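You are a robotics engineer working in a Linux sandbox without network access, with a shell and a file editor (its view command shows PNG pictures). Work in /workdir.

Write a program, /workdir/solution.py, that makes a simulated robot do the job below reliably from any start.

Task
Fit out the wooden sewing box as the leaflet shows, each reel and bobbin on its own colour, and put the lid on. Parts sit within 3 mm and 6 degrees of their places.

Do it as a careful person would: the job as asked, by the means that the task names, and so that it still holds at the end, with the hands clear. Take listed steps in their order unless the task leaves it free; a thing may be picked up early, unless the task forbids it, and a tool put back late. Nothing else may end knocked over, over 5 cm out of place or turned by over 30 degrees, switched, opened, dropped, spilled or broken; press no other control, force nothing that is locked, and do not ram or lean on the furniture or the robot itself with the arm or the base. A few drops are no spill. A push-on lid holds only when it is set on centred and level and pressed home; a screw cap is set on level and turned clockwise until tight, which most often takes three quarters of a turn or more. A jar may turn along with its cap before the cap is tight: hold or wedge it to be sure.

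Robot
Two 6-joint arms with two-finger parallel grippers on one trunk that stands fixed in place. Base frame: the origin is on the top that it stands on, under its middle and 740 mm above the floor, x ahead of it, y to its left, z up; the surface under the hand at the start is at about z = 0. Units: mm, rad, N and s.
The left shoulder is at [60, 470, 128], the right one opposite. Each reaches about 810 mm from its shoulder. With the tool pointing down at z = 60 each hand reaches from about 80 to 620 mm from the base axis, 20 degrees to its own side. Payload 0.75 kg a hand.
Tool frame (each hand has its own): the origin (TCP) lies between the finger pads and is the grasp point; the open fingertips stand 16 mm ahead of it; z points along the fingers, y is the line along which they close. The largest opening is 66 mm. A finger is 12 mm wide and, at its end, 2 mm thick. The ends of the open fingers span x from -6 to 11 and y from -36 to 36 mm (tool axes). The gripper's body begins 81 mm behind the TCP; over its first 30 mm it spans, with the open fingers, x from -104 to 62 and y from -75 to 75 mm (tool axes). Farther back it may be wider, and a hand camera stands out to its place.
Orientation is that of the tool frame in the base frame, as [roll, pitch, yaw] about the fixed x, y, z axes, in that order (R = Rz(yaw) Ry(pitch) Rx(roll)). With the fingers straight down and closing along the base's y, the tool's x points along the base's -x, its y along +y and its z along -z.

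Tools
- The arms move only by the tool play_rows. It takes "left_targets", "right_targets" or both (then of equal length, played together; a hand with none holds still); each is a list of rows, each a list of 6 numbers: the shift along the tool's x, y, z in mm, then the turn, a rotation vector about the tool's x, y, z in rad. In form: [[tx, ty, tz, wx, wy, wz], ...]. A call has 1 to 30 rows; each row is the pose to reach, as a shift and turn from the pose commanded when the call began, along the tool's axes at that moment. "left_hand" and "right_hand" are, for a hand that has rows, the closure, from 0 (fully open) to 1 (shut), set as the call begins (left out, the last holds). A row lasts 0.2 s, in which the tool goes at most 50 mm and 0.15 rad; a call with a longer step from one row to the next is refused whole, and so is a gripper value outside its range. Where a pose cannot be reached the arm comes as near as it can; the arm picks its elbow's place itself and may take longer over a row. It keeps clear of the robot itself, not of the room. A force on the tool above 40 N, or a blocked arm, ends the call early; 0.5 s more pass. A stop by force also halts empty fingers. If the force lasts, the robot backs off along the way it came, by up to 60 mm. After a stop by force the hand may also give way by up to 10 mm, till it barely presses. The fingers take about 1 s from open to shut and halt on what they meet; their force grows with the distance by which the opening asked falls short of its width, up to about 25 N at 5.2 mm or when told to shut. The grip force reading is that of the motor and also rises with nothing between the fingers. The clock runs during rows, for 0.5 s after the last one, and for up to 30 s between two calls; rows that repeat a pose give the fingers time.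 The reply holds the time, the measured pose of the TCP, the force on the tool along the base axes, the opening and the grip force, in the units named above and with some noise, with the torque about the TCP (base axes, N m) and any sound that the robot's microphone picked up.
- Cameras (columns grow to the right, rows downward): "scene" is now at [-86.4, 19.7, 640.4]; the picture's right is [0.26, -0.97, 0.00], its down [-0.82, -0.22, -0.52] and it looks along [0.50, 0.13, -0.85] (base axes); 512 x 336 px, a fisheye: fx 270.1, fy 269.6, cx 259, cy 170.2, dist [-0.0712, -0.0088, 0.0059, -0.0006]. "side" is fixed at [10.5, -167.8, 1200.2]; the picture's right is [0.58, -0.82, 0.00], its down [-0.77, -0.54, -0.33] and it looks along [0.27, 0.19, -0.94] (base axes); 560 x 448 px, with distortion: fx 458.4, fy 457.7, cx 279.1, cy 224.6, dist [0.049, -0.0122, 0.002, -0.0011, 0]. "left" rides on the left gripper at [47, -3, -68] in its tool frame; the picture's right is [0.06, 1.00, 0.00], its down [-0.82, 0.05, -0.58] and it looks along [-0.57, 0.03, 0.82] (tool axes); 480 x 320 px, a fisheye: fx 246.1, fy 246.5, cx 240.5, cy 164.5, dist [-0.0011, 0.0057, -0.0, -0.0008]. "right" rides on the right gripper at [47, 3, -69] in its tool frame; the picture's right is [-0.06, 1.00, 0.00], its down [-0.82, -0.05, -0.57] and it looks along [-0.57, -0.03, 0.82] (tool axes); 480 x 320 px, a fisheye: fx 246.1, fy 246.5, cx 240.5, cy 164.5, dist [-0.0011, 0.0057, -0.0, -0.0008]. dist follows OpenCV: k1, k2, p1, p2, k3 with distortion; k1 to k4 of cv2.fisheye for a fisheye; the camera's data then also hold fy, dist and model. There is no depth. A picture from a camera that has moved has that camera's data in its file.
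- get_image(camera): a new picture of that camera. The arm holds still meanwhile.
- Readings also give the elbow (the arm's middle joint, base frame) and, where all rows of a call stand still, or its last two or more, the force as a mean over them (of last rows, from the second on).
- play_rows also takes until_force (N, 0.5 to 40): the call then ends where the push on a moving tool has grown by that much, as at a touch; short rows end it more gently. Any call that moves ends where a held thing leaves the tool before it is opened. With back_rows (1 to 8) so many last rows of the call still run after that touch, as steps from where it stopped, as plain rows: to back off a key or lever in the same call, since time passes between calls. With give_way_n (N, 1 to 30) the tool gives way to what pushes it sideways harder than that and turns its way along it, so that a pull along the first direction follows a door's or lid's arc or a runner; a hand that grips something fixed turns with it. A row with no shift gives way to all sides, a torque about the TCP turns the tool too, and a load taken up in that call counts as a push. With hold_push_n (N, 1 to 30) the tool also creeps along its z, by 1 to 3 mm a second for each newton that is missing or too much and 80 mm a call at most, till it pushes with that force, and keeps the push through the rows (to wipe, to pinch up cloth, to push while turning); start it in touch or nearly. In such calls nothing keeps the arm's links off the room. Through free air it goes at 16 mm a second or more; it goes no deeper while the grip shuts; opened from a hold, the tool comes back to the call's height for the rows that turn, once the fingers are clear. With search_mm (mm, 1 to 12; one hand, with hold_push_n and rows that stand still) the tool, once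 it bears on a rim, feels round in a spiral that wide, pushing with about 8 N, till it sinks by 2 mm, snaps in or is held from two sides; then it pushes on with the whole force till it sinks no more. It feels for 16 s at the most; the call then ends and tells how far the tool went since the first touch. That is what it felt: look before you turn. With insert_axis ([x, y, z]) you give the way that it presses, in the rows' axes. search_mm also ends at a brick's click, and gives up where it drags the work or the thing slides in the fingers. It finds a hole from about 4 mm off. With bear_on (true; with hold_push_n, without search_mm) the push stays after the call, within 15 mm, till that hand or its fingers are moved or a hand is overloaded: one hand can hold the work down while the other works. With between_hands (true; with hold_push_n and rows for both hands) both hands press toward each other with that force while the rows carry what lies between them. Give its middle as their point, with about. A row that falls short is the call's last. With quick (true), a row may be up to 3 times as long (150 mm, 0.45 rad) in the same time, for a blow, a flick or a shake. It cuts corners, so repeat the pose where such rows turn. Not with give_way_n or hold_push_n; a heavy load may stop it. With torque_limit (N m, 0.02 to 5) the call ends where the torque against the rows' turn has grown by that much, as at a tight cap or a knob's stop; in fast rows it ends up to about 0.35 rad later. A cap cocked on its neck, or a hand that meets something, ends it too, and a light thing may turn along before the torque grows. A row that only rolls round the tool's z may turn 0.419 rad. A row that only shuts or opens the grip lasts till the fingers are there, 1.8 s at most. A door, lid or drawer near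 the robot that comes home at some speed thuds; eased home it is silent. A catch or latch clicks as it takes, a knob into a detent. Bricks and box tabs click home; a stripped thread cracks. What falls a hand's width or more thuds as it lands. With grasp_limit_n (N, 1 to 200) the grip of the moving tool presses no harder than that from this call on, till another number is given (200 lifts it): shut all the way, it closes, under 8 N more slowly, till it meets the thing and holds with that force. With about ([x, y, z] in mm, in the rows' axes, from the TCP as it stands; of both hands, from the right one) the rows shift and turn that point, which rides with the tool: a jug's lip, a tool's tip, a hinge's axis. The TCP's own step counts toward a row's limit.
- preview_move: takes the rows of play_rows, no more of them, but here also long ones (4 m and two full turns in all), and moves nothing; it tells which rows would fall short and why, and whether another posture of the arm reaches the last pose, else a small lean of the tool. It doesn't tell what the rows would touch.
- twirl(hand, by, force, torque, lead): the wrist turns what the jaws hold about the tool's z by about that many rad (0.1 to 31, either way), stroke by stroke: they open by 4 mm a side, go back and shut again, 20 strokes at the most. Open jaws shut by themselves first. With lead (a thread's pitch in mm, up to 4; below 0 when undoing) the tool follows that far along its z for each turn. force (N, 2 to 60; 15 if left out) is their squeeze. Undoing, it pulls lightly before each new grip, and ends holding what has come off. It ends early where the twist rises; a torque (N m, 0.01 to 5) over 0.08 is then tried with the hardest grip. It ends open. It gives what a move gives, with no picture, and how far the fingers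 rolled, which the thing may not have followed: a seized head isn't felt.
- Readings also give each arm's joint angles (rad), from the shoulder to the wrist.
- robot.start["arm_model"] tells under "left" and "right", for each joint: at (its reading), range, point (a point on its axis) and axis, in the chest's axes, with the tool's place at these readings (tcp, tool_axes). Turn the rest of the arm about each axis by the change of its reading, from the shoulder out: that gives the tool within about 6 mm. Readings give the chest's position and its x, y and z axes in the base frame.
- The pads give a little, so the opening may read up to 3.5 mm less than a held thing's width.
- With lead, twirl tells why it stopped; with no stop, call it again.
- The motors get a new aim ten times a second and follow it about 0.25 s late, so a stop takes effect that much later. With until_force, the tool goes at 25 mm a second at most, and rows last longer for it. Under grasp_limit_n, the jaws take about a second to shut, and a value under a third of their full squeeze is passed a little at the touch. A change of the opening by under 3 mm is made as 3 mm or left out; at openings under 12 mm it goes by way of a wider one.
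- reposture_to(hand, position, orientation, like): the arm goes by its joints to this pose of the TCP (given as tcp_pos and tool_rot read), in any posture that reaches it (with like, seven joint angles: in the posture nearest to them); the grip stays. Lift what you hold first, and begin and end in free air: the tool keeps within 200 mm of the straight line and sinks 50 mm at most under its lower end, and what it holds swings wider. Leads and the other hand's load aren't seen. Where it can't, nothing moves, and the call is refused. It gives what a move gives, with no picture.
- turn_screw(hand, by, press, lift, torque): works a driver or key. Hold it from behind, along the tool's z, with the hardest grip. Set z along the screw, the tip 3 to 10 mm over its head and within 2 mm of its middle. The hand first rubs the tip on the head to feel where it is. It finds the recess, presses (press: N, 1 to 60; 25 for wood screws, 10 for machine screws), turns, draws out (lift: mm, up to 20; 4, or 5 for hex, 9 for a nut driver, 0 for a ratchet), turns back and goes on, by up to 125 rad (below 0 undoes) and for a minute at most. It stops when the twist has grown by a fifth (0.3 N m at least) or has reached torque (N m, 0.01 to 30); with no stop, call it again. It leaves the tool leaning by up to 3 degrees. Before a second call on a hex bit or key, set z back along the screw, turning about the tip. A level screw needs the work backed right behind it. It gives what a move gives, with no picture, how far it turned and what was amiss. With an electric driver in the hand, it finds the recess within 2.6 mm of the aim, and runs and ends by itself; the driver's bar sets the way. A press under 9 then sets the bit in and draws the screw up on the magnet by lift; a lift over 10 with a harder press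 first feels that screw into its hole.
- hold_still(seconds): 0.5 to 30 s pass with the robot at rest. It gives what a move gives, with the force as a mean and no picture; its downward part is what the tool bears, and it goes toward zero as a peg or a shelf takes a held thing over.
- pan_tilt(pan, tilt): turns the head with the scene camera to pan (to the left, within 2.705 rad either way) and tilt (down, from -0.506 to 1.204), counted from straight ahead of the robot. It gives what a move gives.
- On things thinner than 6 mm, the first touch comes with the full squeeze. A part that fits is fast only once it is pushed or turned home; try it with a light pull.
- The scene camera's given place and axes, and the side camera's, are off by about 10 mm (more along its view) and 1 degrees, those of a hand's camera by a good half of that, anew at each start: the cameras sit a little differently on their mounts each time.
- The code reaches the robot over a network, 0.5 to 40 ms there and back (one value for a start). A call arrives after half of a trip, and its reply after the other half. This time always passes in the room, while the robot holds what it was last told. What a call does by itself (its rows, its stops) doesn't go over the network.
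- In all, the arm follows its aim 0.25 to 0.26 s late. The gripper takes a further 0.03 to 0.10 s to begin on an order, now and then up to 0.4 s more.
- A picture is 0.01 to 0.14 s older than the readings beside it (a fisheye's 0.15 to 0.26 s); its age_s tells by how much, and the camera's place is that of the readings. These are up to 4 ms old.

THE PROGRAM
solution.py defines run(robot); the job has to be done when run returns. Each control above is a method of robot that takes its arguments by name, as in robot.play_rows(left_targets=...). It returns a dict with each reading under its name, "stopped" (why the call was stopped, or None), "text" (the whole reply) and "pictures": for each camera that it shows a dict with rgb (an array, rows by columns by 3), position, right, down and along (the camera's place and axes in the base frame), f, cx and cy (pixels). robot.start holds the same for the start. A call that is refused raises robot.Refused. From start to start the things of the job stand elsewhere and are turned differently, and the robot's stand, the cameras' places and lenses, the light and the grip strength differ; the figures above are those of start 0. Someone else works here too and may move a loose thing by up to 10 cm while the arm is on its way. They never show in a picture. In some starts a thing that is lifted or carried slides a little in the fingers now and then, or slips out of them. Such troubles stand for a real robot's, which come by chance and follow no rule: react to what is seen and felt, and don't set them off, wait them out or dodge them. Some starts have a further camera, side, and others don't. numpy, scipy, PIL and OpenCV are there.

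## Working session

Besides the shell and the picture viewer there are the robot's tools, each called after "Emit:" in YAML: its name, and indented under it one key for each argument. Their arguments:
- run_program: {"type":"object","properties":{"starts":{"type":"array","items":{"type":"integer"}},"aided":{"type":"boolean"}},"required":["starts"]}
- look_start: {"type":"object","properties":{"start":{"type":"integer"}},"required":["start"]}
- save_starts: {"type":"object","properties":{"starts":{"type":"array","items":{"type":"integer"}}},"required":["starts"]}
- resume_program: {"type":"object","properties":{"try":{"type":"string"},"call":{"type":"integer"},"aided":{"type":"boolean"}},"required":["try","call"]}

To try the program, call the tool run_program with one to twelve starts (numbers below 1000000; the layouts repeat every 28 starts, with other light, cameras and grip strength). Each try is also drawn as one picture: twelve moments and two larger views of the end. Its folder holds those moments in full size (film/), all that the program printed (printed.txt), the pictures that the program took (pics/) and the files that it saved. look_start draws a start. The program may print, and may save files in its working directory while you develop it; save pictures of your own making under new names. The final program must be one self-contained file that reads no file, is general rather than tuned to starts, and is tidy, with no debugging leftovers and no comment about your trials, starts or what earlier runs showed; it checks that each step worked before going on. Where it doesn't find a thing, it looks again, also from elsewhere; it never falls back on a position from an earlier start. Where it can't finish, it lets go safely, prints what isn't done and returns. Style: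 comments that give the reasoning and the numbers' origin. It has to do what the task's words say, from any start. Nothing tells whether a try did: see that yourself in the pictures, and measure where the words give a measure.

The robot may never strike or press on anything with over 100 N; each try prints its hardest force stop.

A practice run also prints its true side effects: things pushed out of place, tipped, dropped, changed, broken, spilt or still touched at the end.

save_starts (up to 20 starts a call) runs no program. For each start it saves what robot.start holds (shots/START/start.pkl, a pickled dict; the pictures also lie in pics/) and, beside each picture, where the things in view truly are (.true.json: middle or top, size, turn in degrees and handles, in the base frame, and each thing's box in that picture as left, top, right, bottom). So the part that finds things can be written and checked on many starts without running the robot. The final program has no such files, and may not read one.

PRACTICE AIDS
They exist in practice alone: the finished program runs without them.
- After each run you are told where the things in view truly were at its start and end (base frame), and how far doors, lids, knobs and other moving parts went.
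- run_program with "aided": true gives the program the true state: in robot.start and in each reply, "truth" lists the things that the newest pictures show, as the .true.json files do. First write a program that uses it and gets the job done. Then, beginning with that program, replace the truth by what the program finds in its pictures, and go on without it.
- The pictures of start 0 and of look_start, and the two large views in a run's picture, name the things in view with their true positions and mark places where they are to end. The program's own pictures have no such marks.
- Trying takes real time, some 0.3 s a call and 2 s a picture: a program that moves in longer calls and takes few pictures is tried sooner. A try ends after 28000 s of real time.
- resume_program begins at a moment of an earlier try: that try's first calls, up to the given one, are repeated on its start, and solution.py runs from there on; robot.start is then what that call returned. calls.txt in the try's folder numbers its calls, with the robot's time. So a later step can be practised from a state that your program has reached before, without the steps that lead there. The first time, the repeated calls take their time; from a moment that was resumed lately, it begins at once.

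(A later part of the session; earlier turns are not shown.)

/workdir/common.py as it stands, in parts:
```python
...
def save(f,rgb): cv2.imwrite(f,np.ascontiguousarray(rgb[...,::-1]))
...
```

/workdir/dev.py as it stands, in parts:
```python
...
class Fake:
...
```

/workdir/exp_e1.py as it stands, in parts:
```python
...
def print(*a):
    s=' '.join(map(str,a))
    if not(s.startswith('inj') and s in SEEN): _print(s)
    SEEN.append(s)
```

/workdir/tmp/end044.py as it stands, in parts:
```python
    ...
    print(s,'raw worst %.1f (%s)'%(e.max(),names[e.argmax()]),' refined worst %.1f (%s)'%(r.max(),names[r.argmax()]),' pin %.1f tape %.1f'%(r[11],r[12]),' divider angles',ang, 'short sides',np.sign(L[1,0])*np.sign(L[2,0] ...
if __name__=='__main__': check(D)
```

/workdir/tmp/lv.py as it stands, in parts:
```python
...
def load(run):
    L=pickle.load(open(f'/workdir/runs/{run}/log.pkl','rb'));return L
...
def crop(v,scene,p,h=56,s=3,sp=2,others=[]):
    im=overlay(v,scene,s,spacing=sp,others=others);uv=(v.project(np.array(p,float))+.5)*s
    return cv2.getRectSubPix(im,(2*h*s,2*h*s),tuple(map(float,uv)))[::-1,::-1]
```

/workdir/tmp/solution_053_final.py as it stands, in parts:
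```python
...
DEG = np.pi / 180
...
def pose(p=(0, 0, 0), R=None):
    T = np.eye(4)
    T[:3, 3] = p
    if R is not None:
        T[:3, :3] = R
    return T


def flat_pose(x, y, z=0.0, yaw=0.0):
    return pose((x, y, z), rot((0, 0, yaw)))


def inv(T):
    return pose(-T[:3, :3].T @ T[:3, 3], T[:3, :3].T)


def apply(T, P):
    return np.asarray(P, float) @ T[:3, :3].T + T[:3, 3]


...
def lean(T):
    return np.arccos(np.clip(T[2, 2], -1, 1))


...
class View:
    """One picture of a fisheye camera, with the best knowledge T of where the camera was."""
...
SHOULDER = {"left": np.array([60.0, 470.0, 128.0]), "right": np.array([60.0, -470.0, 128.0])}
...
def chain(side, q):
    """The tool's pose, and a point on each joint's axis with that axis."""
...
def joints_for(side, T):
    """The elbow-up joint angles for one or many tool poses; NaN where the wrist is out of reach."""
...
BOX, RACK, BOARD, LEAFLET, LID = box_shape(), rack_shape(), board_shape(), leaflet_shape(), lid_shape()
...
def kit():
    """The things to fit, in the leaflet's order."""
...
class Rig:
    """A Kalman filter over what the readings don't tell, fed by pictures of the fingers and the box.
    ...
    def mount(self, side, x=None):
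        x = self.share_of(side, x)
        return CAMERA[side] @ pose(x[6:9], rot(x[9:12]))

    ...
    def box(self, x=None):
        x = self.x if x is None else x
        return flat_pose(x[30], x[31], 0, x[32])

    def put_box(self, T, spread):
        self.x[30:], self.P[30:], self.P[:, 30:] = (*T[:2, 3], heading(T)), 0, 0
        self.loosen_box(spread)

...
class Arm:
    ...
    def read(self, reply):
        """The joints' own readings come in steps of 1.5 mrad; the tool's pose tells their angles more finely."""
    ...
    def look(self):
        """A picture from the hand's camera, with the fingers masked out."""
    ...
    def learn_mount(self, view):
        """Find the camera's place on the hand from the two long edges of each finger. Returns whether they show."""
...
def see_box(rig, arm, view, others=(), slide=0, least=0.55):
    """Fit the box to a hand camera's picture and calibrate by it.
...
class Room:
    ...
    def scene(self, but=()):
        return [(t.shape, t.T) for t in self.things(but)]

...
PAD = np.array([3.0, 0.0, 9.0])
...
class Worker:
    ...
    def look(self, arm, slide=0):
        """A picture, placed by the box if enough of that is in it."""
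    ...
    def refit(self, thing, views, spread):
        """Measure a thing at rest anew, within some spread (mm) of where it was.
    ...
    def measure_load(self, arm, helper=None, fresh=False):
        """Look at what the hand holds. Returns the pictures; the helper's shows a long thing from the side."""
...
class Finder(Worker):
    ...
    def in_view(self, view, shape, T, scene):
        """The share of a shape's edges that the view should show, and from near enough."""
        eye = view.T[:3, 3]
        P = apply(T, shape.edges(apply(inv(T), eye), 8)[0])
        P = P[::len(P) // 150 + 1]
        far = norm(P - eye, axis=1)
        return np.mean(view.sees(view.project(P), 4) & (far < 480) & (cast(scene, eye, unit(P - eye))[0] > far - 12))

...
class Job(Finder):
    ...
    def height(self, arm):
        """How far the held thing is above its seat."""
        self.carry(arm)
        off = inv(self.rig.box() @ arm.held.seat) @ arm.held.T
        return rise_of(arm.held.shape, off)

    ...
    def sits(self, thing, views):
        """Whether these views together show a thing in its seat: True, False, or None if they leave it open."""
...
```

```bash
cd /workdir; cat tmp/r190.py; echo -----; cat tmp/r194.py | head -50; echo ----; cat devhead.py devtail.py build; grep -n "class View" -A45 src/b_shape.py src/a_geom.py src/g_match.py | cut -d- -f2- | head -70; cat exp_inject.py; nproc
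```

```text
exec(open('tmp/lv.py').read())
from PIL import Image
LL=load('052_start190');L=LL['log']
e0=L[14]
def pic(f):
    p=json.load(open(f[:-4]+'.json'));p['rgb']=np.array(Image.open(f).convert('RGB'));return p
# nominal mount from a logged picture
def nominal(side):
    e=next(e for e in L if e['side']==side);p=dict(e['pic']);p['rgb']=cv2.imdecode(p['rgb'],1)
    return inv(chain(side,e['q'])[0])@View(p).T
M={s:nominal(s) for s in SHOULDER}
room=logroom(e0);room.rig.P=np.eye(len(room.rig.x))*0+Rig().P*0.02
job=Job.__new__(Job);job.room=room;job.rig=room.rig;job.lead=0
fs=sorted(glob.glob('runs/051_start190/pics/*.png'),key=lambda f:int(f.split('/')[-1].split('_')[0]))
VERB[0]=1
print(room.kit[0].T[:3,3],room.rack.T[:3,3])
for f in fs:
    n,side=f.split('/')[-1][:-4].split('_');n=int(n)
    if not 50<n<=95: continue
    p=pic(f);q=joints_for(side,View(p).T@inv(M[side]))
    v=logview(dict(x=room.rig.x.copy(),pic=p,side=side,width=66 if n<90 else 19,q=q));v.arm.rig=room.rig;v.others=[]
    b=see_box(room.rig,v.arm,v,room.scene([room.box]))
    job.check_large(v,room.rack)
    print(n,side,b and round(b.share,2),'long',room.kit[0].T[:3,3],room.rack.score)
-----
exec(open('tmp/lv.py').read())
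from multiprocessing import Pool
cv2.setNumThreads(1)
def job_(f):
    run=f.split('/')[1];out=[]
    try: LL=pickle.load(open(f,'rb'));L=LL['log']
    except Exception: return out
    tr={t['name']:t for t in LL['start'].get('truth',[])}
    if 'long divider' not in tr or not L or 'things' not in L[0]: return out
    helds=[i for i,e in enumerate(L) if e['held']]
    if not helds: return out
    n=helds[0];good=dict(L[n-1]['things'])
    n2=next((i for i,e in enumerate(L) if e['held']=='short divider'),n)
    for i in range(13,n2-1):
        e=L[i]
        if e['held'] or i==n-1: continue
        room=logroom(e);job=Job.__new__(Job);job.room=room;job.rig=room.rig;rack=room.rack
        if rack.T is None or any(t.T is None for t in room.kit[:3]) or norm(rack.T[:2,3]-good[rack.name][:2,3])>25: continue
        for t,s in zip(room.kit,e['seated']): t.seated=s
        if i>n and not room.kit[0].seated: continue
        y=np.sign(apply(inv(rack.T),good['long divider'][:3,3])[1])
        T0=rack.T=rack.T if y<0 else rack.T@flat_pose(0,0,0,np.pi)
        for t,s in zip(room.kit,RACK_SLOTS):
            if not t.seated: t.T=T0@s
        v=logview(e);v.arm.rig=room.rig;v.others=[]
        if job.in_view(v,RACK,T0,room.scene([rack,*room.kit[:3]]))<0.35: continue
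        room.rig.P=Rig().P*0.02
        see_box(room.rig,v.arm,v,room.scene([room.box]))
        job.lead=1000;job.check_large(v,rack)
        if rack.score: out.append(dict(run=run,i=i,stage=int(i>n),seen=rack.score,lead=job.lead-1000,off=norm(rack.T[:2,3]-good[rack.name][:2,3])))
    return out
fs=[f for f in sorted(glob.glob('runs/0[2345]*/log.pkl')) if f.split('/')[1]>='029']
with Pool(2) as p: R=sum(p.map(job_,fs,1),[])
pickle.dump(R,open('tmp/r194.pkl','wb'))
for st in (0,1):
    for lo,hi in ((.3,.55),(.55,.7),(.7,.85),(.85,1.1)):
        S=[r for r in R if r['stage']==st and lo<r['seen']<=hi]
        if S: print(st,lo,hi,len(S),'lead pcts',np.percentile([r['lead'] for r in S],[0,2,10,25,50,90]),'misfit',sum(r['off']>15 for r in S))
for r in sorted(R,key=lambda r:r['lead'])[:8]: print(r)
----
import pickle,time,sys
import numpy as np
np.set_printoptions(suppress=True,linewidth=200,precision=1)
LOG=[];TAG=[''];NOTES=[]
def note(*a):
    s=' '.join('%.2f'%x if isinstance(x,(float,np.floating)) else str(x).replace('np.float64','') for x in a);NOTES.append('%3d '%len(LOG)+s)

_look=Arm.look
def look_logged(a):
    real=a.robot
    class F:
        def get_image(s,camera): s.o=real.get_image(camera=camera);return s.o
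        def play_rows(s,**k): return real.play_rows(**k)
    f=a.robot=F()
    try: v=_look(a)
    finally: a.robot=real
    p=dict(f.o['pictures'][a.side]);p['rgb']=cv2.imencode('.jpg',p['rgb'],[1,97,cv2.IMWRITE_JPEG_SAMPLING_FACTOR,cv2.IMWRITE_JPEG_SAMPLING_FACTOR_444])[1]
    J=JOB[0]
    LOG.append(dict(side=a.side,pic=p,tag=TAG[0],q=a.q,aim=a.aim,width=a.width,x=a.rig.x.copy(),tweak=a.tweak,force=a.force,truth=f.o.get('truth'),hold=a.hold,held=a.held and a.held.name,
        things=[(t.name,t.T) for t in (J.room.rack,J.room.board,J.room.leaflet,*J.room.kit)],seated=[t.seated for t in J.room.kit],walls={k:w.T for k,w in J.room.walls.items()},other=(a.mate.q,a.mate.width)));return v
Arm.look=look_logged;JOB=[]
_hv=Finder.head_view
HEAD=[]
def hv(s):
    v=_hv(s);HEAD.append(copy.copy(v));HEAD[-1].smooth=HEAD[-1].others=None;HEAD[-1]=HEAD[-1].__dict__;return v
Finder.head_view=hv
_init=Worker.__init__
def init_logged(s,robot): _init(s,robot);JOB.append(s)
Worker.__init__=init_logged
def from_truth(room,tr):
    by={t.name:t for t in room.kit}
    for t in tr:
        n=t['name'];c=np.array(t['centre'],float);yaw=t['yaw']*DEG
        if 'box' in n: room.rig.put_box(flat_pose(c[0],c[1],0,yaw),5);continue
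        if n=='long divider':
            T=flat_pose(c[0],c[1],8,yaw);by[n].T=T;room.rack.T=T@flat_pose(0,32,-8)
            for th,y in zip(room.kit[1:3],(32,64)): th.T=T@flat_pose(0,y)
            continue
        if n=='short divider': continue
        th=by[n.replace(' cotton','').replace(' plastic','').replace('round ','').replace('silver ','')]
        R=rot((0,0,yaw+np.pi/2))@rot((0,t.get('tilt',0)*DEG,0));th.T=pose(c-R[:,2]*th.shape.height/2,R)
    a,b=by['red bobbin'].T[:3,3],by['blue bobbin'].T[:3,3];d=b-a;m=(a+b)/2
    room.board.T=flat_pose(m[0],m[1],0,np.arctan2(d[1],d[0])-np.pi/2)@flat_pose(-8,0)
_run=globals().get('run')
def run(robot):
    t0=time.process_time()
    try: (globals().get('run2') or _run)(robot)
    finally:
        pickle.dump(dict(log=LOG,head=HEAD,start=robot.start),open('log.pkl','wb'));open('notes.txt','w').write('\n'.join(NOTES)+'\n');print('cpu',round(time.process_time()-t0),'pictures',len(LOG))
#!/bin/bash
cd /workdir; cat devhead.py src/[a-y]_*.py $1 devtail.py > solution.py; python -c "import ast;ast.parse(open('solution.py').read())"; python -m pyflakes solution.py 2>/dev/null | grep -v "imported but\|redefinition"
src/a_geom.py:84:class View:
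85-    """One picture of a fisheye camera, with the best knowledge T of where the camera was."""
86-
87-    def __init__(self, picture):
88-        self.rgb = np.asarray(picture["rgb"])
89-        self.h, self.w = self.rgb.shape[:2]
90-        self.focal = np.array([picture["f"], picture["fy"]], float)
91-        self.f = self.focal[0]
92-        self.centre = np.array([picture["cx"], picture["cy"]], float)
93-        self.dist = np.array(picture["dist"], float)
94-        u, _, vt = np.linalg.svd(np.stack([picture[k] for k in ("right", "down", "along")], 1))
95-        self.T = pose(picture["position"], u @ vt)
96-        # Filled in by whoever takes the picture: the arm's joints, the other arm's figure, the box as seen.
97-        self.q, self.others, self.box_fit, self.box_seen, self.from_the_side = None, [], None, None, False
98-        # Worked out when needed, by explain and sharp_edges.
99-        self.drawn = self.rest = self.behind = self.sharp = None
100-        self.smooth = cv2.GaussianBlur(self.rgb.astype(np.float32), (0, 0), 0.6)
101-        # The lens's image circle ends about 1.1 rad off the axis; free is what the robot doesn't hide of it.
102-        rows, cols = np.mgrid[:self.h, :self.w]
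103-        self.lens = self.free = np.hypot(cols - self.centre[0], rows - self.centre[1]) < 1.07 * self.bend(1.07) * self.f
104-
105-    def bend(self, angle):
106-        a2, k = angle * angle, self.dist
107-        return 1 + a2 * (k[0] + a2 * (k[1] + a2 * (k[2] + a2 * k[3])))
108-
109-    def pixels(self, Q):
110-        """Pixels of points given in the camera's own axes."""
111-        r = np.maximum(np.hypot(Q[..., 0], Q[..., 1]), 1e-9)
112-        angle = np.minimum(np.arctan2(r, Q[..., 2]), 1.5)
113-        return Q[..., :2] * (angle * self.bend(angle) / r)[..., None] * self.focal + self.centre
114-
115-    def project(self, P):
116-        return self.pixels(apply(inv(self.T), P))
117-
118-    def rays(self, uv):
119-        """Unit rays of pixels, in the camera's own axes."""
120-        xy = (np.asarray(uv, float) - self.centre) / self.focal
121-        r = np.maximum(norm(xy, axis=-1), 1e-9)
122-        angle = r
123-        for _ in range(6):
124-            angle = r / self.bend(angle)
125-        return np.concatenate([xy * (np.sin(angle) / r)[..., None], np.cos(angle)[..., None]], -1)
126-
127-    def on_level(self, uv, z):
128-        """Where the rays of pixels meet the level z."""
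129-        d = self.rays(uv) @ self.T[:3, :3].T
# fault injection: the named things slip from the fingers once, after a random carried distance
DROPS={};GONE={}
_play=Arm.play
def play_inj(a,aims,**o):
    t=a.held
    if t is not None and id(t) in DROPS and a.width<a.plan.span+2 and not o:
        P=np.array([chain(a.side,q)[0][:3,3] for q in [a.aim,*aims]]);c=GONE.get(id(t),0)+np.cumsum(norm(np.diff(P,axis=0),axis=1))
        GONE[id(t)]=c[-1]
        if c[-1]>DROPS[id(t)]:
            k=int(np.argmax(c>DROPS.pop(id(t))))+1
            _play(a,aims[:k]+[aims[k-1]])
            try:
                _play(a,[a.aim],**a.opened(a.plan.span+8));_play(a,[a.aim]*2);_play(a,[a.aim],**a.opened(0))
            except Trouble as e: note('inj',e)
            note('DROPPED',t.name,c[k-1],(a.tool@a.hold)[:3,3]);print('DROPPED',t.name,round(c[k-1]),(a.tool@a.hold)[:3,3].round())
            raise Trouble('injected slip')
    _play(a,aims,**o)
Arm.play=play_inj
def seed(robot): return np.random.default_rng(int(abs(np.sum(robot.start['pictures']['scene']['position']))*1000)+SALT)
def prelude(job):
    *parts,lid=job.room.kit
    job.get_ready()
    job.sweep(np.ones(len(TABLE_POINTS), np.float32), lambda: all(t.score > t.shape.clear for t in parts[3:]))
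    for large in (job.room.board, lid, job.room.rack): job.examine(large)
def way(job,t):
    return 75+norm((job.rig.box()@t.seat)[:2,3]-t.T[:2,3])*1.1
2
```

```bash
cd /workdir; ls runs/*/notes.txt | wc -l; ls runs/*/log.pkl | sed 's/_start.*//' | uniq -c | tail -15; f=$(ls runs/*/notes.txt | tail -1); echo $f; grep -n "needle" $f | cut -c1-200 | tail -30
```

```text
165
      4 runs/031
     12 runs/032
      8 runs/033
     12 runs/034
     12 runs/036
     12 runs/037
     12 runs/038
      8 runs/039
      1 runs/041
     12 runs/042
      2 runs/045
      1 runs/046
      1 runs/047
      1 runs/048
      1 runs/052
runs/052_start190/notes.txt
44: 17 found needle case 0.95 [544. 307.  25.] 0.04
```

```bash
cd /workdir; cat tmp/lv.py; f=runs/042_start*/notes.txt; for g in $(ls $f | head -2); do awk '/== needle case/{p=1} /== pincushion/{p=0} p' $g | cut -c1-170; echo; done; grep -n "def creep" -A48 src/f_arm.py; grep -h "^ *[0-9]* sits needle" runs/03[4-9]*/notes.txt runs/04*/notes.txt | awk '{print $5,$6,$7,$8,$9,$10,$11}' > tmp/needle_sits.txt; wc -l tmp/needle_sits.txt
```

```text
from dev import *
def load(run):
    L=pickle.load(open(f'/workdir/runs/{run}/log.pkl','rb'));return L
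def logview(e,x=None):
    rig=Rig();rig.x=e['x'] if x is None else x
    p=dict(e['pic'])
    if p['rgb'].ndim<3: p['rgb']=cv2.imdecode(p['rgb'],1)
    a=Arm.__new__(Arm);a.rig=rig;a.side=e['side'];a.tweak=e.get('tweak',np.eye(4));a.width=e['width'];a.q=e['q'];a.rested=3;a.robot=Fake({});a.robot.pics={a.side:p};v=a.look();v.rig=rig;v.arm=a;a.q=e['q'];return v
def logroom(e):
    rig=Rig();rig.x=e['x'];room=Room(rig)
    for t,(n,T) in zip((room.rack,room.board,room.leaflet,*room.kit),e['things']): t.T=T
    return room
def crop(v,scene,p,h=56,s=3,sp=2,others=[]):
    im=overlay(v,scene,s,spacing=sp,others=others);uv=(v.project(np.array(p,float))+.5)*s
    return cv2.getRectSubPix(im,(2*h*s,2*h*s),tuple(map(float,uv)))[::-1,::-1]
141 == needle case left seat 1.07 [253.6 319.4   8. ] 0.00
142 check pincushion 0.82 0.90
142 refit needle case 96 0.83 [ 0.7 -0.1  0.2]
143 refit needle case 135 0.65 [-0.9  0.3  0.7]
143 grasp [-0.5 -0.8 -0.8] 16.30
144 load 100 0.68 0.68 [-0.3 -0.2  0.5  0.3  0.1 -0. ] w 16.30
144 spin 1.13 [1.1]
145 load 84 0.68 0.68 [-0.1  0.1 -0.1 -0.1  0.1  0. ] w 16.30
145 arrive [(681, (0.84))]
146 load 91 0.45 0.45 [ 0.1  0.1 -0.2 -0.1  0.1  0. ] w 16.30
146 off [-0.7  0.2 26.5] [ 0.   0.2 -0.1] [0.6 0.  1.7]
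146 over 26.49
146 off [-0.3  0.2  7.2] [0.1 0.2 0. ] [ 1.6 -3.2  2.4]
146 off [-0.  -0.   5.3] [-0.  -0.   0.1] [ 1.3 -0.6  2.9]
146 attempts 1
147 sits needle case 1 101 0.51 0.49 1.16 1.14 1.71
147 there False
148 sits needle case 2 176 0.64 0.64 0.65 0.21 1.65
148 there True
151 study thimble [0.6 0.7 0.7] 0.01 [543.3 294.4   0.1]
151 == thimble left seat 3.19 [543.3 295.3   0.1] 0.01
152 refit thimble 92 0.96 [1.2 0.3 0.6]
153 refit thimble 64 0.72 [-0.3 -0.2 -1.4]
153 grasp [-1.  -0.4 -0.6] 17.00
154 load 54 0.89 0.89 [-0.2 -0.   0.2 -0.3 -0.4  0. ] w 17.00
154 spin 1.35 [1.4]
155 load 54 0.85 0.85 [ 0.2  0.1 -0.5  0.   0.2 -0. ] w 17.00
155 arrive [(474, (0.76))]
156 load 54 0.76 0.76 [ 0.3  0.1 -0.3  0.1  0.2 -0. ] w 17.00
156 off [ 0.7 -0.3 24.2] [-0.  -0.3 -0.2] [ 0.5 -1.   3.2]
156 over 24.17
156 off [-0.1  0.3  5.8] [-0.1  0.1  0.2] [ 1.9 -2.2  2.7]
156 off [-0.5  1.   3.3] [0.1 0.2 0.1] [-2.2  5.4  1.2]
156 attempts 1
157 sits thimble 1 89 0.83 0.74 0.82 0.06 2.32
157 there True
160 study pincushion [0.9 0.9 0.9] 0.01 [489.3 527.8   0.6]

162 == needle case left seat 1.05 [174.7 221.9  -0.6] 0.01
163 refit needle case 120 0.95 [0.1 0.2 0.5]
164 refit needle case 136 0.74 [-0.1  0.4  0.5]
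164 grasp [ 0.8 -0.5 -0.3] 16.70
165 load 115 0.41 0.64 [-1.3 -0.2  8.4  0.4  2.5 -0. ] w 16.70
165 spin 0.13 [0.1]
166 load 110 0.40 0.40 [-0.1  0.2 -0.1 -0.1  0.1  0. ] w 16.70
166 arrive [(692, (0.79))]
167 load 105 0.53 0.53 [ 0.2 -0.1 -0.  -0.   0.1  0. ] w 16.70
167 off [ 0.2  0.2 26.7] [ 0.2  0.  -0.1] [ 0.4 -1.   3. ]
167 over 26.68
167 off [ 0.6 -1.  12.9] [ 0.1 -0.1 -0.3] [-2.7  1.9  5.4]
167 off [ 1.3 -1.2  3.3] [-0.1 -0.2  0.1] [-1.3 -4.8  5.2]
167 attempts 1
168 sits needle case 1 113 0.56 0.54 0.54 -0.47 2.51
168 there True
171 large board 40 0.77 0.50 307 0.60 [-8.4  1.3]
171 check pincushion 0.87 0.90
171 study thimble [0.6 0.6 0.6] 0.05 [222.3 394.8   8. ]
171 preview refused 2.31
171 == thimble left seat 2.43 [222.  394.6   8. ] 0.03
172 check pincushion 0.81 0.90
172 refit thimble 90 0.79 [-0.1  0.3  1.5]
173 refit thimble 87 0.78 [ 0.4 -0.2 -0.6]
173 grasp [-0.1 -0.4 -0.2] 17.30
174 load 52 0.79 0.79 [-0.2  0.1  0.4  0.1  0.1 -0. ] w 17.30
174 spin 1.94 [1.8]
175 load 47 0.85 0.85 [ 0.5 -0.1  0.  -0.  -0.1  0. ] w 17.00
175 arrive [(673, (0.72))]
176 load 47 0.77 0.77 [ 0.4  0.1  0.1 -0.  -0.1  0. ] w 17.00
176 off [ 0.7 -0.2 23.3] [ 0.1 -0.2  0. ] [ 0.1 -2.   3.3]
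176 over 23.26
176 off [-0.3 -0.2  8.8] [-0.1 -0.2 -0.2] [ 0.8 -2.6  2.3]
176 off [0.3 0.4 3.8] [ 0.  -0.   0.2] [ 1.  -0.5  3.1]
176 attempts 1
177 sits thimble 1 87 0.91 0.57 1.40 5.14 0.53
177 there True
178 sits thimble 2 185 0.81 0.68 1.13 0.91 0.95
178 there True
180 large board 40 0.65 0.36 199 0.77 [0.1 2.2]
181 large board 40 0.71 0.71 209 0.55 [-0.8 -0.5]
181 study pincushion [0.9 0.9 0.9] 0.21 [264.7 515.3   5.5]

190:    def creep(self, frame, goal, stride=1.0, sway=0.0):
191-        """Lower a frame that rides with the tool onto goal, steering by the readings after each stride.
192-
193-        With sway it circles that many mm off its line, to find an opening that it bears on.
194-        Returns False if it is held up: by 6 mm, which comes to a push of some 10 N, or by 11 mm
195-        if the force shows no touch, for then it may be the shoulder's friction that holds it."""
196-        top, touch = (self.tool @ frame)[2, 3] - goal[2, 3], self.force[2] + 3
197-        wanted, count = raised(goal, top), int(max(top, 0) / stride) + 1
198-        for k in range(1, count + 1):
199-            here, before = self.tool @ frame, wanted
200-            miss = gap(before, here)
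201-            if miss[2] < (-6 if self.force[2] > touch else -11):
202-                return False
203-            wanted = shifted(goal, (sway * np.cos(0.9 * k), sway * np.sin(0.9 * k), top * (1 - k / count)))
204-            # Each new aim comes with a random error of 0.4 mm, so only part of a miss is made up for.
205-            d = self.joints(wanted @ inv(frame)) - self.joints(before @ inv(frame)) + np.linalg.solve(
206-                jacobian(self.side, self.q, here[:3, 3]), miss * (0.4, 0.4, 0.2, 0.2, 0.2, 0.4))
207-            if not np.isfinite(d).all():
208-                raise Trouble("the pose is out of reach")
209-            # A joint that turns back has to take up its friction first; those that bear weight keep going one way.
210-            way = np.where(np.abs(d) > 3e-4, np.sign(d), self.way)
211-            d += (0.45, 0, 0, 0.45, 0, 0.45) * (self.lag(self.q, self.way) - self.lag(self.q, way))
212-            self.way = way
213-            self.play([self.aim + np.clip(d, -0.04, 0.04)])
214-        return True
215-
216-    def reaches(self, T, straight=True):
217-        """Whether the robot lets the tool go straight to T, or get there at all: it keeps the arm off its own parts."""
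218-        row = gap(inv(chain(self.side, self.aim)[0]) @ chain(self.side, self.joints(T))[0], np.eye(4))
219-        if not np.isfinite(row).all():
220-            return False
221-        text = self.robot.preview_move(**{self.side + "_targets": [row.tolist()]})["text"]
222-        return ("short by" if straight else "no clear posture") not in text
223-
224-    def opened(self, width):
225-        """The argument that sets the fingers' opening in a move."""
226-        return {self.side + "_hand": float(np.clip(1 - width / FULL_OPENING, 0, 1))}
227-
228-    def grip(self, width):
229-        self.play([self.aim], **self.opened(width))
230-
231-    def holds(self):
232-        """Whether the opening suits the planned grasp: it reads up to 3.5 mm less than what is held."""
233-        return max(self.plan.span - 5, 1.2) < self.width < self.plan.span + 2
234-
235-    def fingers(self, points):
236-        """Points given for one finger, on both, in the tool's axes."""
237-        return [(points + (0, self.width / 2, 0)) * (1, k, 1) for k in (-1, 1)]
238-
173 tmp/needle_sits.txt
```

```bash
cd /workdir; sed -n '800,834p' runs/055_start221/calls.txt | tr '\n' ';'; echo; sed -n 100,189p src/f_arm.py; sed -n 238,282p src/f_arm.py; cat dev.py | head -40; ls runs/*_start25/ runs/*_start53 runs/*_start81 runs/*_start109 -d 2>/dev/null
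```

```text
800 794.5 s play_rows;801 795.4 s play_rows;802 796.1 s play_rows;803 796.9 s play_rows;804 797.8 s play_rows;805 799.7 s play_rows;806 799.7 s get_image;807 803.0 s play_rows;808 803.0 s get_image;809 804.0 s play_rows;810 805.3 s play_rows;811 805.3 s get_image;812 806.7 s play_rows;813 807.4 s play_rows;814 808.1 s play_rows;815 808.8 s play_rows;816 809.5 s play_rows;817 810.3 s play_rows;818 811.0 s play_rows;819 811.7 s play_rows;820 812.4 s play_rows;821 813.1 s play_rows;822 813.9 s play_rows;823 814.6 s play_rows;824 815.3 s play_rows;825 816.0 s play_rows;826 816.7 s play_rows;827 817.4 s play_rows;828 818.1 s play_rows;829 818.9 s play_rows;830 819.6 s play_rows;831 820.3 s play_rows;832 821.6 s play_rows;833 821.6 s get_image;834 822.5 s play_rows;
        fine = joints_for(side, pose(reply[side + "_tcp_pos"], R))
        self.q = fine if norm(fine - coarse) < 0.03 else coarse
        self.width, self.force = reply[side + "_grip_width"], np.array(reply[side + "_force"])

    @property
    def tool(self):
        return self.tweak @ self.rig.tool(self.side, self.q)

    def joints(self, T):
        return self.rig.joints(self.side, inv(self.tweak) @ T)

    def lag(self, q, way):
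        """How far the joints stay off their aim after moving forward (way 1) or back (way -1)."""
        # In mrad, from the readings. The shoulder's sag and friction grow as the elbow swings out.
        out = ELBOW_OUT * np.cos(q[1]) + UPPER_ARM * np.sin(q[1])
        middle = np.array([0.5, 14 + 0.05 * out, 6.5, 0, 0.5, 0.5])
        half = np.array([2.4, 15.5 + 0.019 * out, 7.3, 2.6, 4.2, 2.6])
        return (middle - half * way) / 1000

    def sync(self):
        """Give the arm an aim outright: rows count from the last aim, which a stop leaves unknown.

        If the robot refuses, where the arm stands is taken for its aim till after the next move."""
        self.aim = self.q - self.lag(self.q, 0)
        T = chain(self.side, self.aim)[0]
        try:
            self.read(self.robot.reposture_to(
                hand=self.side, position=T[:3, 3].tolist(),
                orientation=Rotation.from_matrix(T[:3, :3]).as_euler("xyz").tolist(),
                like=np.insert(self.aim * SENSE[self.side], 2, 0).tolist()))
            self.synced = True
        except self.robot.Refused:
            self.synced = False

    def play(self, aims, **options):
        """Aim the joints at each of these angles in turn, a row each."""
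        # Twenty rows of 0.14 rad keep a call's turn under the half turn that a rotation vector can tell.
        for i in range(0, len(aims), 20):
            part, back = aims[i:i + 20], inv(chain(self.side, self.aim)[0])
            rows = [gap(back @ chain(self.side, q)[0], np.eye(4)).tolist() for q in part]
            try:
                reply = self.robot.play_rows(**{self.side + "_targets": rows}, **options)
            except self.robot.Refused as refusal:
                raise Trouble(str(refusal))
            self.read(reply)
            self.mate.read(reply)
            # A picture is up to 0.26 s old and the arm 0.25 s late: three still rows make up for that.
            same = [np.array_equal(q, part[-1]) for q in [self.aim, *part]]
            self.aim, self.rested = part[-1], sum(same) - 1 + (self.rested if all(same) else 0)
            if reply["stopped"] or "out of reach" in reply["text"]:
                self.sync()
                self.mate.sync()
                raise Trouble(reply["stopped"] or "the arm was held back")
        if not self.synced:
            self.sync()

    def follow(self, path, speed, rest=0, bias=0.0, **options):
        """Go through closely spaced joint angles, at most speed mm a row, leading each joint by its lag."""
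        path = np.array(path)
        if not np.isfinite(path).all():
            raise Trouble("the pose is out of reach")
        poses = [chain(self.side, q)[0] for q in path]
        steps = np.array([gap(b, a) for a, b in zip(poses, poses[1:])])
        cost = np.r_[0, np.cumsum(np.maximum(norm(steps[:, :3], axis=1) / speed, norm(steps[:, 3:], axis=1) / 0.12))]
        at = np.linspace(0, cost[-1], int(cost[-1]) + 2)
        path = np.stack([np.interp(at, cost, path[:, j]) for j in range(6)], 1)
        aims = [self.aim]
        for before, q in zip(path, path[1:]):
            moves = np.abs(q - before) > 3e-4
            self.way = np.where(moves, np.sign(q - before), self.way)
            aim = q - self.lag(q, self.way) - bias
            d = gap(chain(self.side, aim)[0], chain(self.side, aims[-1])[0])
            n = int(max(norm(d[:3]) / 46, norm(d[3:]) / 0.14)) + 1
            aims += list(np.linspace(aims[-1], aim, n + 1)[1:])
        self.play(aims[1:] + aims[-1:] * rest, **options)

    def line(self, T, speed=30, rest=0, **options):
        """Go straight to T. What the joints now lag by more than expected, they are taken to keep."""
        here = self.tool
        d = gap(T, here)
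        n = int(max(norm(d[:3]) / 10, norm(d[3:]) / 0.05)) + 2
        path = self.joints(np.array([step(here, d * k) for k in np.linspace(0, 1, n)]))
        bias = np.clip(self.q - self.aim - self.lag(self.q, self.way), -0.004, 0.004)
        self.follow(path, speed, rest, bias / 2, **options)

    def come_down(self, T, way=UP):
        """Go to T by way of 7 mm above it: that takes up the joints' friction as creeping down will need it."""
        self.line(shifted(T, 7 * way), 20)
        self.line(T, 8, 3)


    def look(self):
        """A picture from the hand's camera, with the fingers masked out."""
        if self.rested < 3:
            self.play([self.aim] * (3 - self.rested))
        view = View(self.robot.get_image(camera=self.side)["pictures"][self.side])
        view.q, view.T = self.q, self.tweak @ self.rig.camera(self.side, self.q)
        hidden = np.zeros((view.h, view.w), np.uint8)
        for corners in self.fingers(BLADE) + self.fingers(KNUCKLE):
            P = (corners[:, None, None] + np.linspace(0, 1, 5)[:, None] * (corners - corners[:, None])[:, :, None])
            uv = view.pixels(apply(inv(self.rig.mount(self.side)), P.reshape(-1, 3)))
            cv2.fillConvexPoly(hidden, cv2.convexHull(np.round(uv).astype(np.int32)), 1)
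        view.free = view.lens & (cv2.dilate(hidden, np.ones((3, 3))) == 0)
        return view

    def learn_mount(self, view):
        """Find the camera's place on the hand from the two long edges of each finger. Returns whether they show."""
        P, D, change = [], [], []
        for a, b, inward in (((-1.9, 0.05, 16), (-12.85, 3.1, -14), -1), ((8.4, 2.1, 16), (14.3, 15.5, -14), 1)):
            ends = self.fingers(np.array([a, b], float))
            for k, (a, b) in zip((-1, 1), ends):
                P.append(a + np.outer(np.linspace(0.05, 0.9, 25), b - a))
                D.append(np.tile(unit(b - a), (25, 1)))
                change.append(np.tile(k * inward * (tone(TABLE) - tone(BLACK)), (25, 1)))
        own = copy.copy(view)
        own.T, own.free = self.rig.mount(self.side), view.lens
        edges = Edges(own, np.vstack(P), np.vstack(D), np.vstack(change))

        def contrast(fit):
            """The faint edge between two faces of a finger suits as well, but its outline is twice as strong."""
            uv, _, across = edges.where(fit.T)
            across = tone(view.sample(uv + 2.5 * across)) - tone(view.sample(uv - 2.5 * across))
            return np.maximum((across * edges.change)[:, 0].reshape(4, -1).mean(1), 0).prod()

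        # Along its view the camera may sit 15 mm off.
        begins = [edges.slid(pose(own.T[:3, 2] * depth), 27) for depth in range(-16, 17, 4)]
        fits = [Fit(lambda T: [edges], np.eye(4), information(5, 0.008), (10, 6, 4, 2), T) for T in begins]
        fit = max(fits, key=contrast)
        if fit.share > 0.8:
            seen = inv(own.T) @ fit.T
            self.rig.learn(lambda x: gap(self.rig.mount(self.side, x) @ seen, np.eye(4)),
                           np.linalg.inv(fit.info + information(50, 0.1)) + np.linalg.inv(information(0.3, 0.001)))
        return fit.share > 0.8


import glob,sys,time
VERB=[0]
def note(*a):
    if VERB[0]: print(*["%.2f"%x if isinstance(x,(float,np.floating)) else x for x in a])
sys.path.insert(0,'/workdir')
for _f in sorted(glob.glob('/workdir/src/[a-y]_*.py')): exec(compile(open(_f).read(),_f,'exec'))
import pickle,json
from common import start,truth,save,tile,big
np.set_printoptions(suppress=True,linewidth=170,precision=2)
def render(view,scene,sub=1):
    r,c=np.mgrid[:view.h*sub,:view.w*sub];uv=(np.stack([c,r],-1).reshape(-1,2)+.5)/sub-.5
    out=[cast(scene,view.T[:3,3],view.rays(u)@view.T[:3,:3].T)[1] for u in np.array_split(uv,10*sub*sub)]
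    return np.clip(np.vstack(out),0,255).reshape(view.h*sub,view.w*sub,3).astype(np.uint8)
def dots(im,uv,s,col=(0,255,255),r=1):
    for u in uv: cv2.circle(im,tuple(np.round(((u+.5)*s-.5)*8).astype(int).tolist()),r*8,col,-1,cv2.LINE_AA,3)
    return im
def overlay(view,scene,s=2,im=None,gain=1.2,spacing=2.5,others=[]):
    im=big(np.clip(view.rgb*gain,0,255).astype(np.uint8),s) if im is None else im
    for i,(sh,T) in enumerate(scene):
        e=visible_edges(view,sh,T,scene[:i]+scene[i+1:]+others,spacing);dots(im,view.project(apply(T,e.P)),s)
    return im
class Fake:
    def __init__(s,st): s.start=st;s.pics=st.get('pictures')
    def get_image(s,camera): return dict(pictures=s.pics)
def from_truth(room,tr):
    """put things where the truth says (dev only)"""
    seen=set();shorts=[]
    by={t.name:t for t in room.kit}
    for t in tr:
        n=t['name'];c=np.array(t['centre'],float);yaw=t['yaw']*DEG
        if 'box' in n: room.rig.put_box(flat_pose(c[0],c[1],0,yaw),5);continue
        if n=='long divider':
            T=flat_pose(c[0],c[1],8,yaw);by[n].T=T;room.rack.T=T@flat_pose(0,32,-8)
            for th,y in zip(room.kit[1:3],(32,64)): th.T=T@flat_pose(0,y)
            continue
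        if n=='short divider': continue
        th=by[n.replace(' cotton','').replace(' plastic','').replace('round ','').replace('silver ','')]
        R=rot((0,0,yaw+np.pi/2))@rot((0,t.get('tilt',0)*DEG,0));th.T=pose(c-R[:,2]*th.shape.height/2,R)
    a,b=by['red bobbin'].T[:3,3],by['blue bobbin'].T[:3,3];d=b-a;m=(a+b)/2
    room.board.T=flat_pose(m[0],m[1],0,np.arctan2(d[1],d[0])-np.pi/2)@flat_pose(-8,0)
runs/030_start81
runs/034_start109
```

```bash
cd /workdir; cat > tmp/nl.py <<'E'
import glob,re,numpy as np
rows=[]
for f in sorted(glob.glob('runs/0[345]*/notes.txt')):
    if f.split('/')[1]<'031': continue
    L=open(f).read().split('\n');cur=None;seq=[]
    for l in L:
        w=l.split()
        if len(w)<2: continue
        if w[1]=='==':
            if cur=='needle' : rows.append((f.split('/')[1],seq))
            cur=w[2];seq=[]
        if cur=='needle': seq.append(l)
n=0
for run,seq in rows:
    mv=[l for l in seq if ' load ' in l and l.split()[3]!=l.split()[4]]
    att=[l.split()[-1] for l in seq if 'attempts' in l]
    if mv or (att and att[0]!='1'):
        n+=1
        print(run,att)
        for l in mv: print('    ',l[:100])
print(n,len(rows))
E
python tmp/nl.py
```

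```text
031_start82 ['1']
     254 load 83 0.61 0.65 [ 0.1 -0.1  0.   0.1  0.  -0. ] w 16.50
     255 load 103 0.54 0.67 [ 0.2  0.2  0.  -0.  -0.   0. ] w 16.50
031_start85 ['1']
     157 load 99 0.55 0.57 [ 0.   0.1 -0.   0.1  0.  -0. ] w 16.60
     158 load 107 0.60 0.69 [ 0.2 -0.3 -0.2  0.1  0.1 -0. ] w 16.60
031_start92 ['1']
     155 load 96 0.61 0.73 [ 0.3 -0.  -0.2  0.   0.2 -0. ] w 16.50
031_start95 ['1']
     147 load 94 0.52 0.60 [ 0.1  0.1  0.1 -0.  -0.   0. ] w 16.50
034_start111 ['3']
036_start100 ['1']
     163 load 89 0.55 0.77 [ 0.8 -0.2 -5.2 -0.4 -1.1  0. ] w 16.50
036_start107 ['1']
     178 load 102 0.48 0.77 [ 1.5  0.5 -3.  -0.1  0.8  0. ] w 16.80
036_start115 ['1']
     156 load 101 0.42 0.74 [-2.4  0.2  4.5 -0.9 -0.6  0. ] w 16.50
037_start96 ['3']
038_start111 ['1']
     142 load 100 0.44 0.66 [ 0.4 -0.2  2.4  0.3  7.1 -0. ] w 16.60
038_start113 ['1']
     268 load 87 0.40 0.85 [ -9.6   0.1 -11.4  -0.5 -20.4  -0. ] w 16.40
039_start122 []
     209 load 55 0.47 0.97 [ 7.7  0.1  2.1 -0.3 11.2 -0. ] w 16.30
042_start154 ['1']
     165 load 115 0.41 0.64 [-1.3 -0.2  8.4  0.4  2.5 -0. ] w 16.70
042_start159 []
     166 load 56 0.27 0.56 [-2.8 -0.   0.  -0.4  3.  -0. ] w 16.60
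048_start202 []
     171 load 68 0.46 0.69 [ -6.6  -0.   -7.9   0.6 -13.5   0. ] w 16.60
15 99
```

```bash
cd /workdir; cat > tmp/r221.py <<'E'
exec(open('tmp/lv.py').read())
from PIL import Image
L=load('034_start109')['log']
def pic(f):
    p=json.load(open(f[:-4]+'.json'));p['rgb']=np.array(Image.open(f).convert('RGB'));return p
def nominal(side):
    e=next(e for e in L if e['side']==side);p=dict(e['pic']);p['rgb']=cv2.imdecode(p['rgb'],1)
    return inv(chain(side,e['q'])[0])@View(p).T
M={s:nominal(s) for s in SHOULDER}
rig=Rig();room=Room(rig);rig.put_box(flat_pose(269,24,0,172*DEG),5)
fs=sorted(glob.glob('runs/055_start221/pics/*.png'),key=lambda f:int(f.split('/')[-1].split('_')[0]))
def mk(f,width=66,rig=rig):
    n,side=f.split('/')[-1][:-4].split('_')
    p=pic(f);q=joints_for(side,View(p).T@inv(M[side]))
    a=Arm.__new__(Arm);a.rig=rig;a.side=side;a.tweak=np.eye(4);a.width=width;a.q=q;a.rested=3;a.robot=Fake({});a.robot.pics={side:p};v=a.look();v.arm=a;v.others=[]
    return v
if __name__=='__main__':
  done=set();cnt={'left':0,'right':0}
  for f in fs:
    n,side=f.split('/')[-1][:-4].split('_');n=int(n)
    if side not in SHOULDER or n==0: continue
    if n>70: break
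    v=mk(f)
    if side not in done:
        print(n,side,'mount',v.arm.learn_mount(v));done.add(side);continue
    b=see_box(rig,v.arm,v,room.scene([room.box]),(55,30,20)[min(cnt[side],2)]);cnt[side]+=bool(b)
    print(n,side,b and round(b.share,2),rig.box()[:3,3])
  pickle.dump((rig.x,rig.P),open('tmp/r221.pkl','wb'))
E
./py tmp/r221.py
```

```text
3 left mount True
7 right mount True
13 left 0.85 [269.28  24.34   0.  ]
16 left 0.9 [268.9   24.17   0.  ]
19 left 0.88 [268.73  24.28   0.  ]
23 left 0.87 [268.54  24.77   0.  ]
27 left 0.88 [268.47  24.89   0.  ]
32 right 0.87 [266.9   24.91   0.  ]
35 right 0.9 [267.78  25.3    0.  ]
37 right 0.85 [268.55  25.22   0.  ]
40 right 0.84 [268.91  25.61   0.  ]
42 right 0.87 [269.02  25.78   0.  ]
46 right 0.9 [268.96  25.67   0.  ]
51 left None [268.96  25.67   0.  ]
54 left 0.87 [268.79  25.37   0.  ]
57 left 0.87 [268.78  25.44   0.  ]
61 left None [268.78  25.44   0.  ]
65 left 0.86 [268.73  25.43   0.  ]
69 right 0.75 [268.7   25.39   0.  ]
```

```bash
cd /workdir; cat > tmp/r221b.py <<'E'
__name__='x'
exec(open('tmp/r221.py').read())
rig.x,rig.P=pickle.load(open('tmp/r221.pkl','rb'))
job=Job.__new__(Job);job.room=room;job.rig=rig;job.lead=0
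by={t.name:t for t in room.kit}
for t in room.kit[:12]: t.T=rig.box()@t.seat;t.seated=True
F=lambda n:next(f for f in fs if f.split('/')[-1].startswith('%d_'%n))
def see(n,w):
    v=mk(F(n),w);v.box_fit=see_box(rig,v.arm,v,room.scene([room.box]));return v
nc=by['needle case'];VERB[0]=1
for n in (836,839): see(n,60)
v=see(848,33)
nc.T=flat_pose(271,174,0);print(job.refit(nc,[v],7),job.refit(nc,[v],2),nc.T[:3,3])
ims=[crop(v,[(nc.shape,nc.T)],nc.middle,60,3)]
a=v.arm;a.width=16.5
tool=v.T@inv(rig.mount('left'))
# the tool at the grasp: pads on the case's axis at 40
R=tool[:3,:3];tool=pose(apply(nc.T,(0,0,40))-R@PAD,R)
a.hold=a.first_hold=inv(tool)@nc.T;a.held=nc;a.plan=type('P',(),dict(span=17.5))
print('hold',a.hold[:3,3],lean(tool)/DEG)
for n in (857,859,862,885):
    v=see(n,16.5);a.q=v.q;a.tweak=v.arm.tweak
    job.look=lambda arm,slide=0:v
    job.measure_load(a,fresh=n==857);print(n,v.box_fit and v.box_fit.share);job.height(a)
    ims.append(crop(v,[(nc.shape,nc.T),(BOX,rig.box())],nc.middle,60,3))
Image.fromarray(np.hstack(ims)).save('tmp/a.png')
a.held=None;nc.T=rig.box()@nc.seat;nc.seated=True
print('--- 909');v=see(909,30);print(job.sits(nc,[v]))
th=by['thimble'];th.T=rig.box()@th.seat;th.seated=True
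print('--- 983');v=see(983,30);print(job.sits(th,[v]))
p=by['pincushion'];p.T=rig.box()@p.seat;p.seated=True
V={n:see(n,66) for n in (1024,1026,1030,1032,1035,1037)}
for t in (nc,th):
    print('---',t.name,{n:round(job.in_view(v,t.shape,t.T,room.scene([t])),2) for n,v in V.items()})
    for ns in ((1024,1026),(1024,1026,1030),(1024,1026,1030,1032),(1024,1026,1035),(1024,1026,1035,1037)):
        print(ns,job.sits(t,[V[n] for n in ns]))
E
./py tmp/r221b.py
```

```text
refit needle case 140 0.61 [-1.03  2.21  0.5 ]
refit needle case 140 0.63 [0.03 0.06 0.11]
True True [270.   176.27   0.6 ]
hold [ 3.44  0.36 49.  ] 179.37292053604313
load 69 0.75 0.75 [-0.06 -0.66 -0.76  0.8  -0.36 -0.  ] w 16.50
857 0.8045325779036827Traceback (most recent call last):
  File "/workdir/tmp/r221b.py", line 24, in <module>
    job.measure_load(a,fresh=n==857);print(n,v.box_fit and v.box_fit.share);job.height(a)
                                                                            ~~~~~~~~~~^^^
  File "/workdir/src/l_job.py", line 215, in height
    note("off", off[:3, 3], rotvec(off) / DEG, arm.force)
                                               ^^^^^^^^^
AttributeError: 'Arm' object has no attribute 'force'
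```

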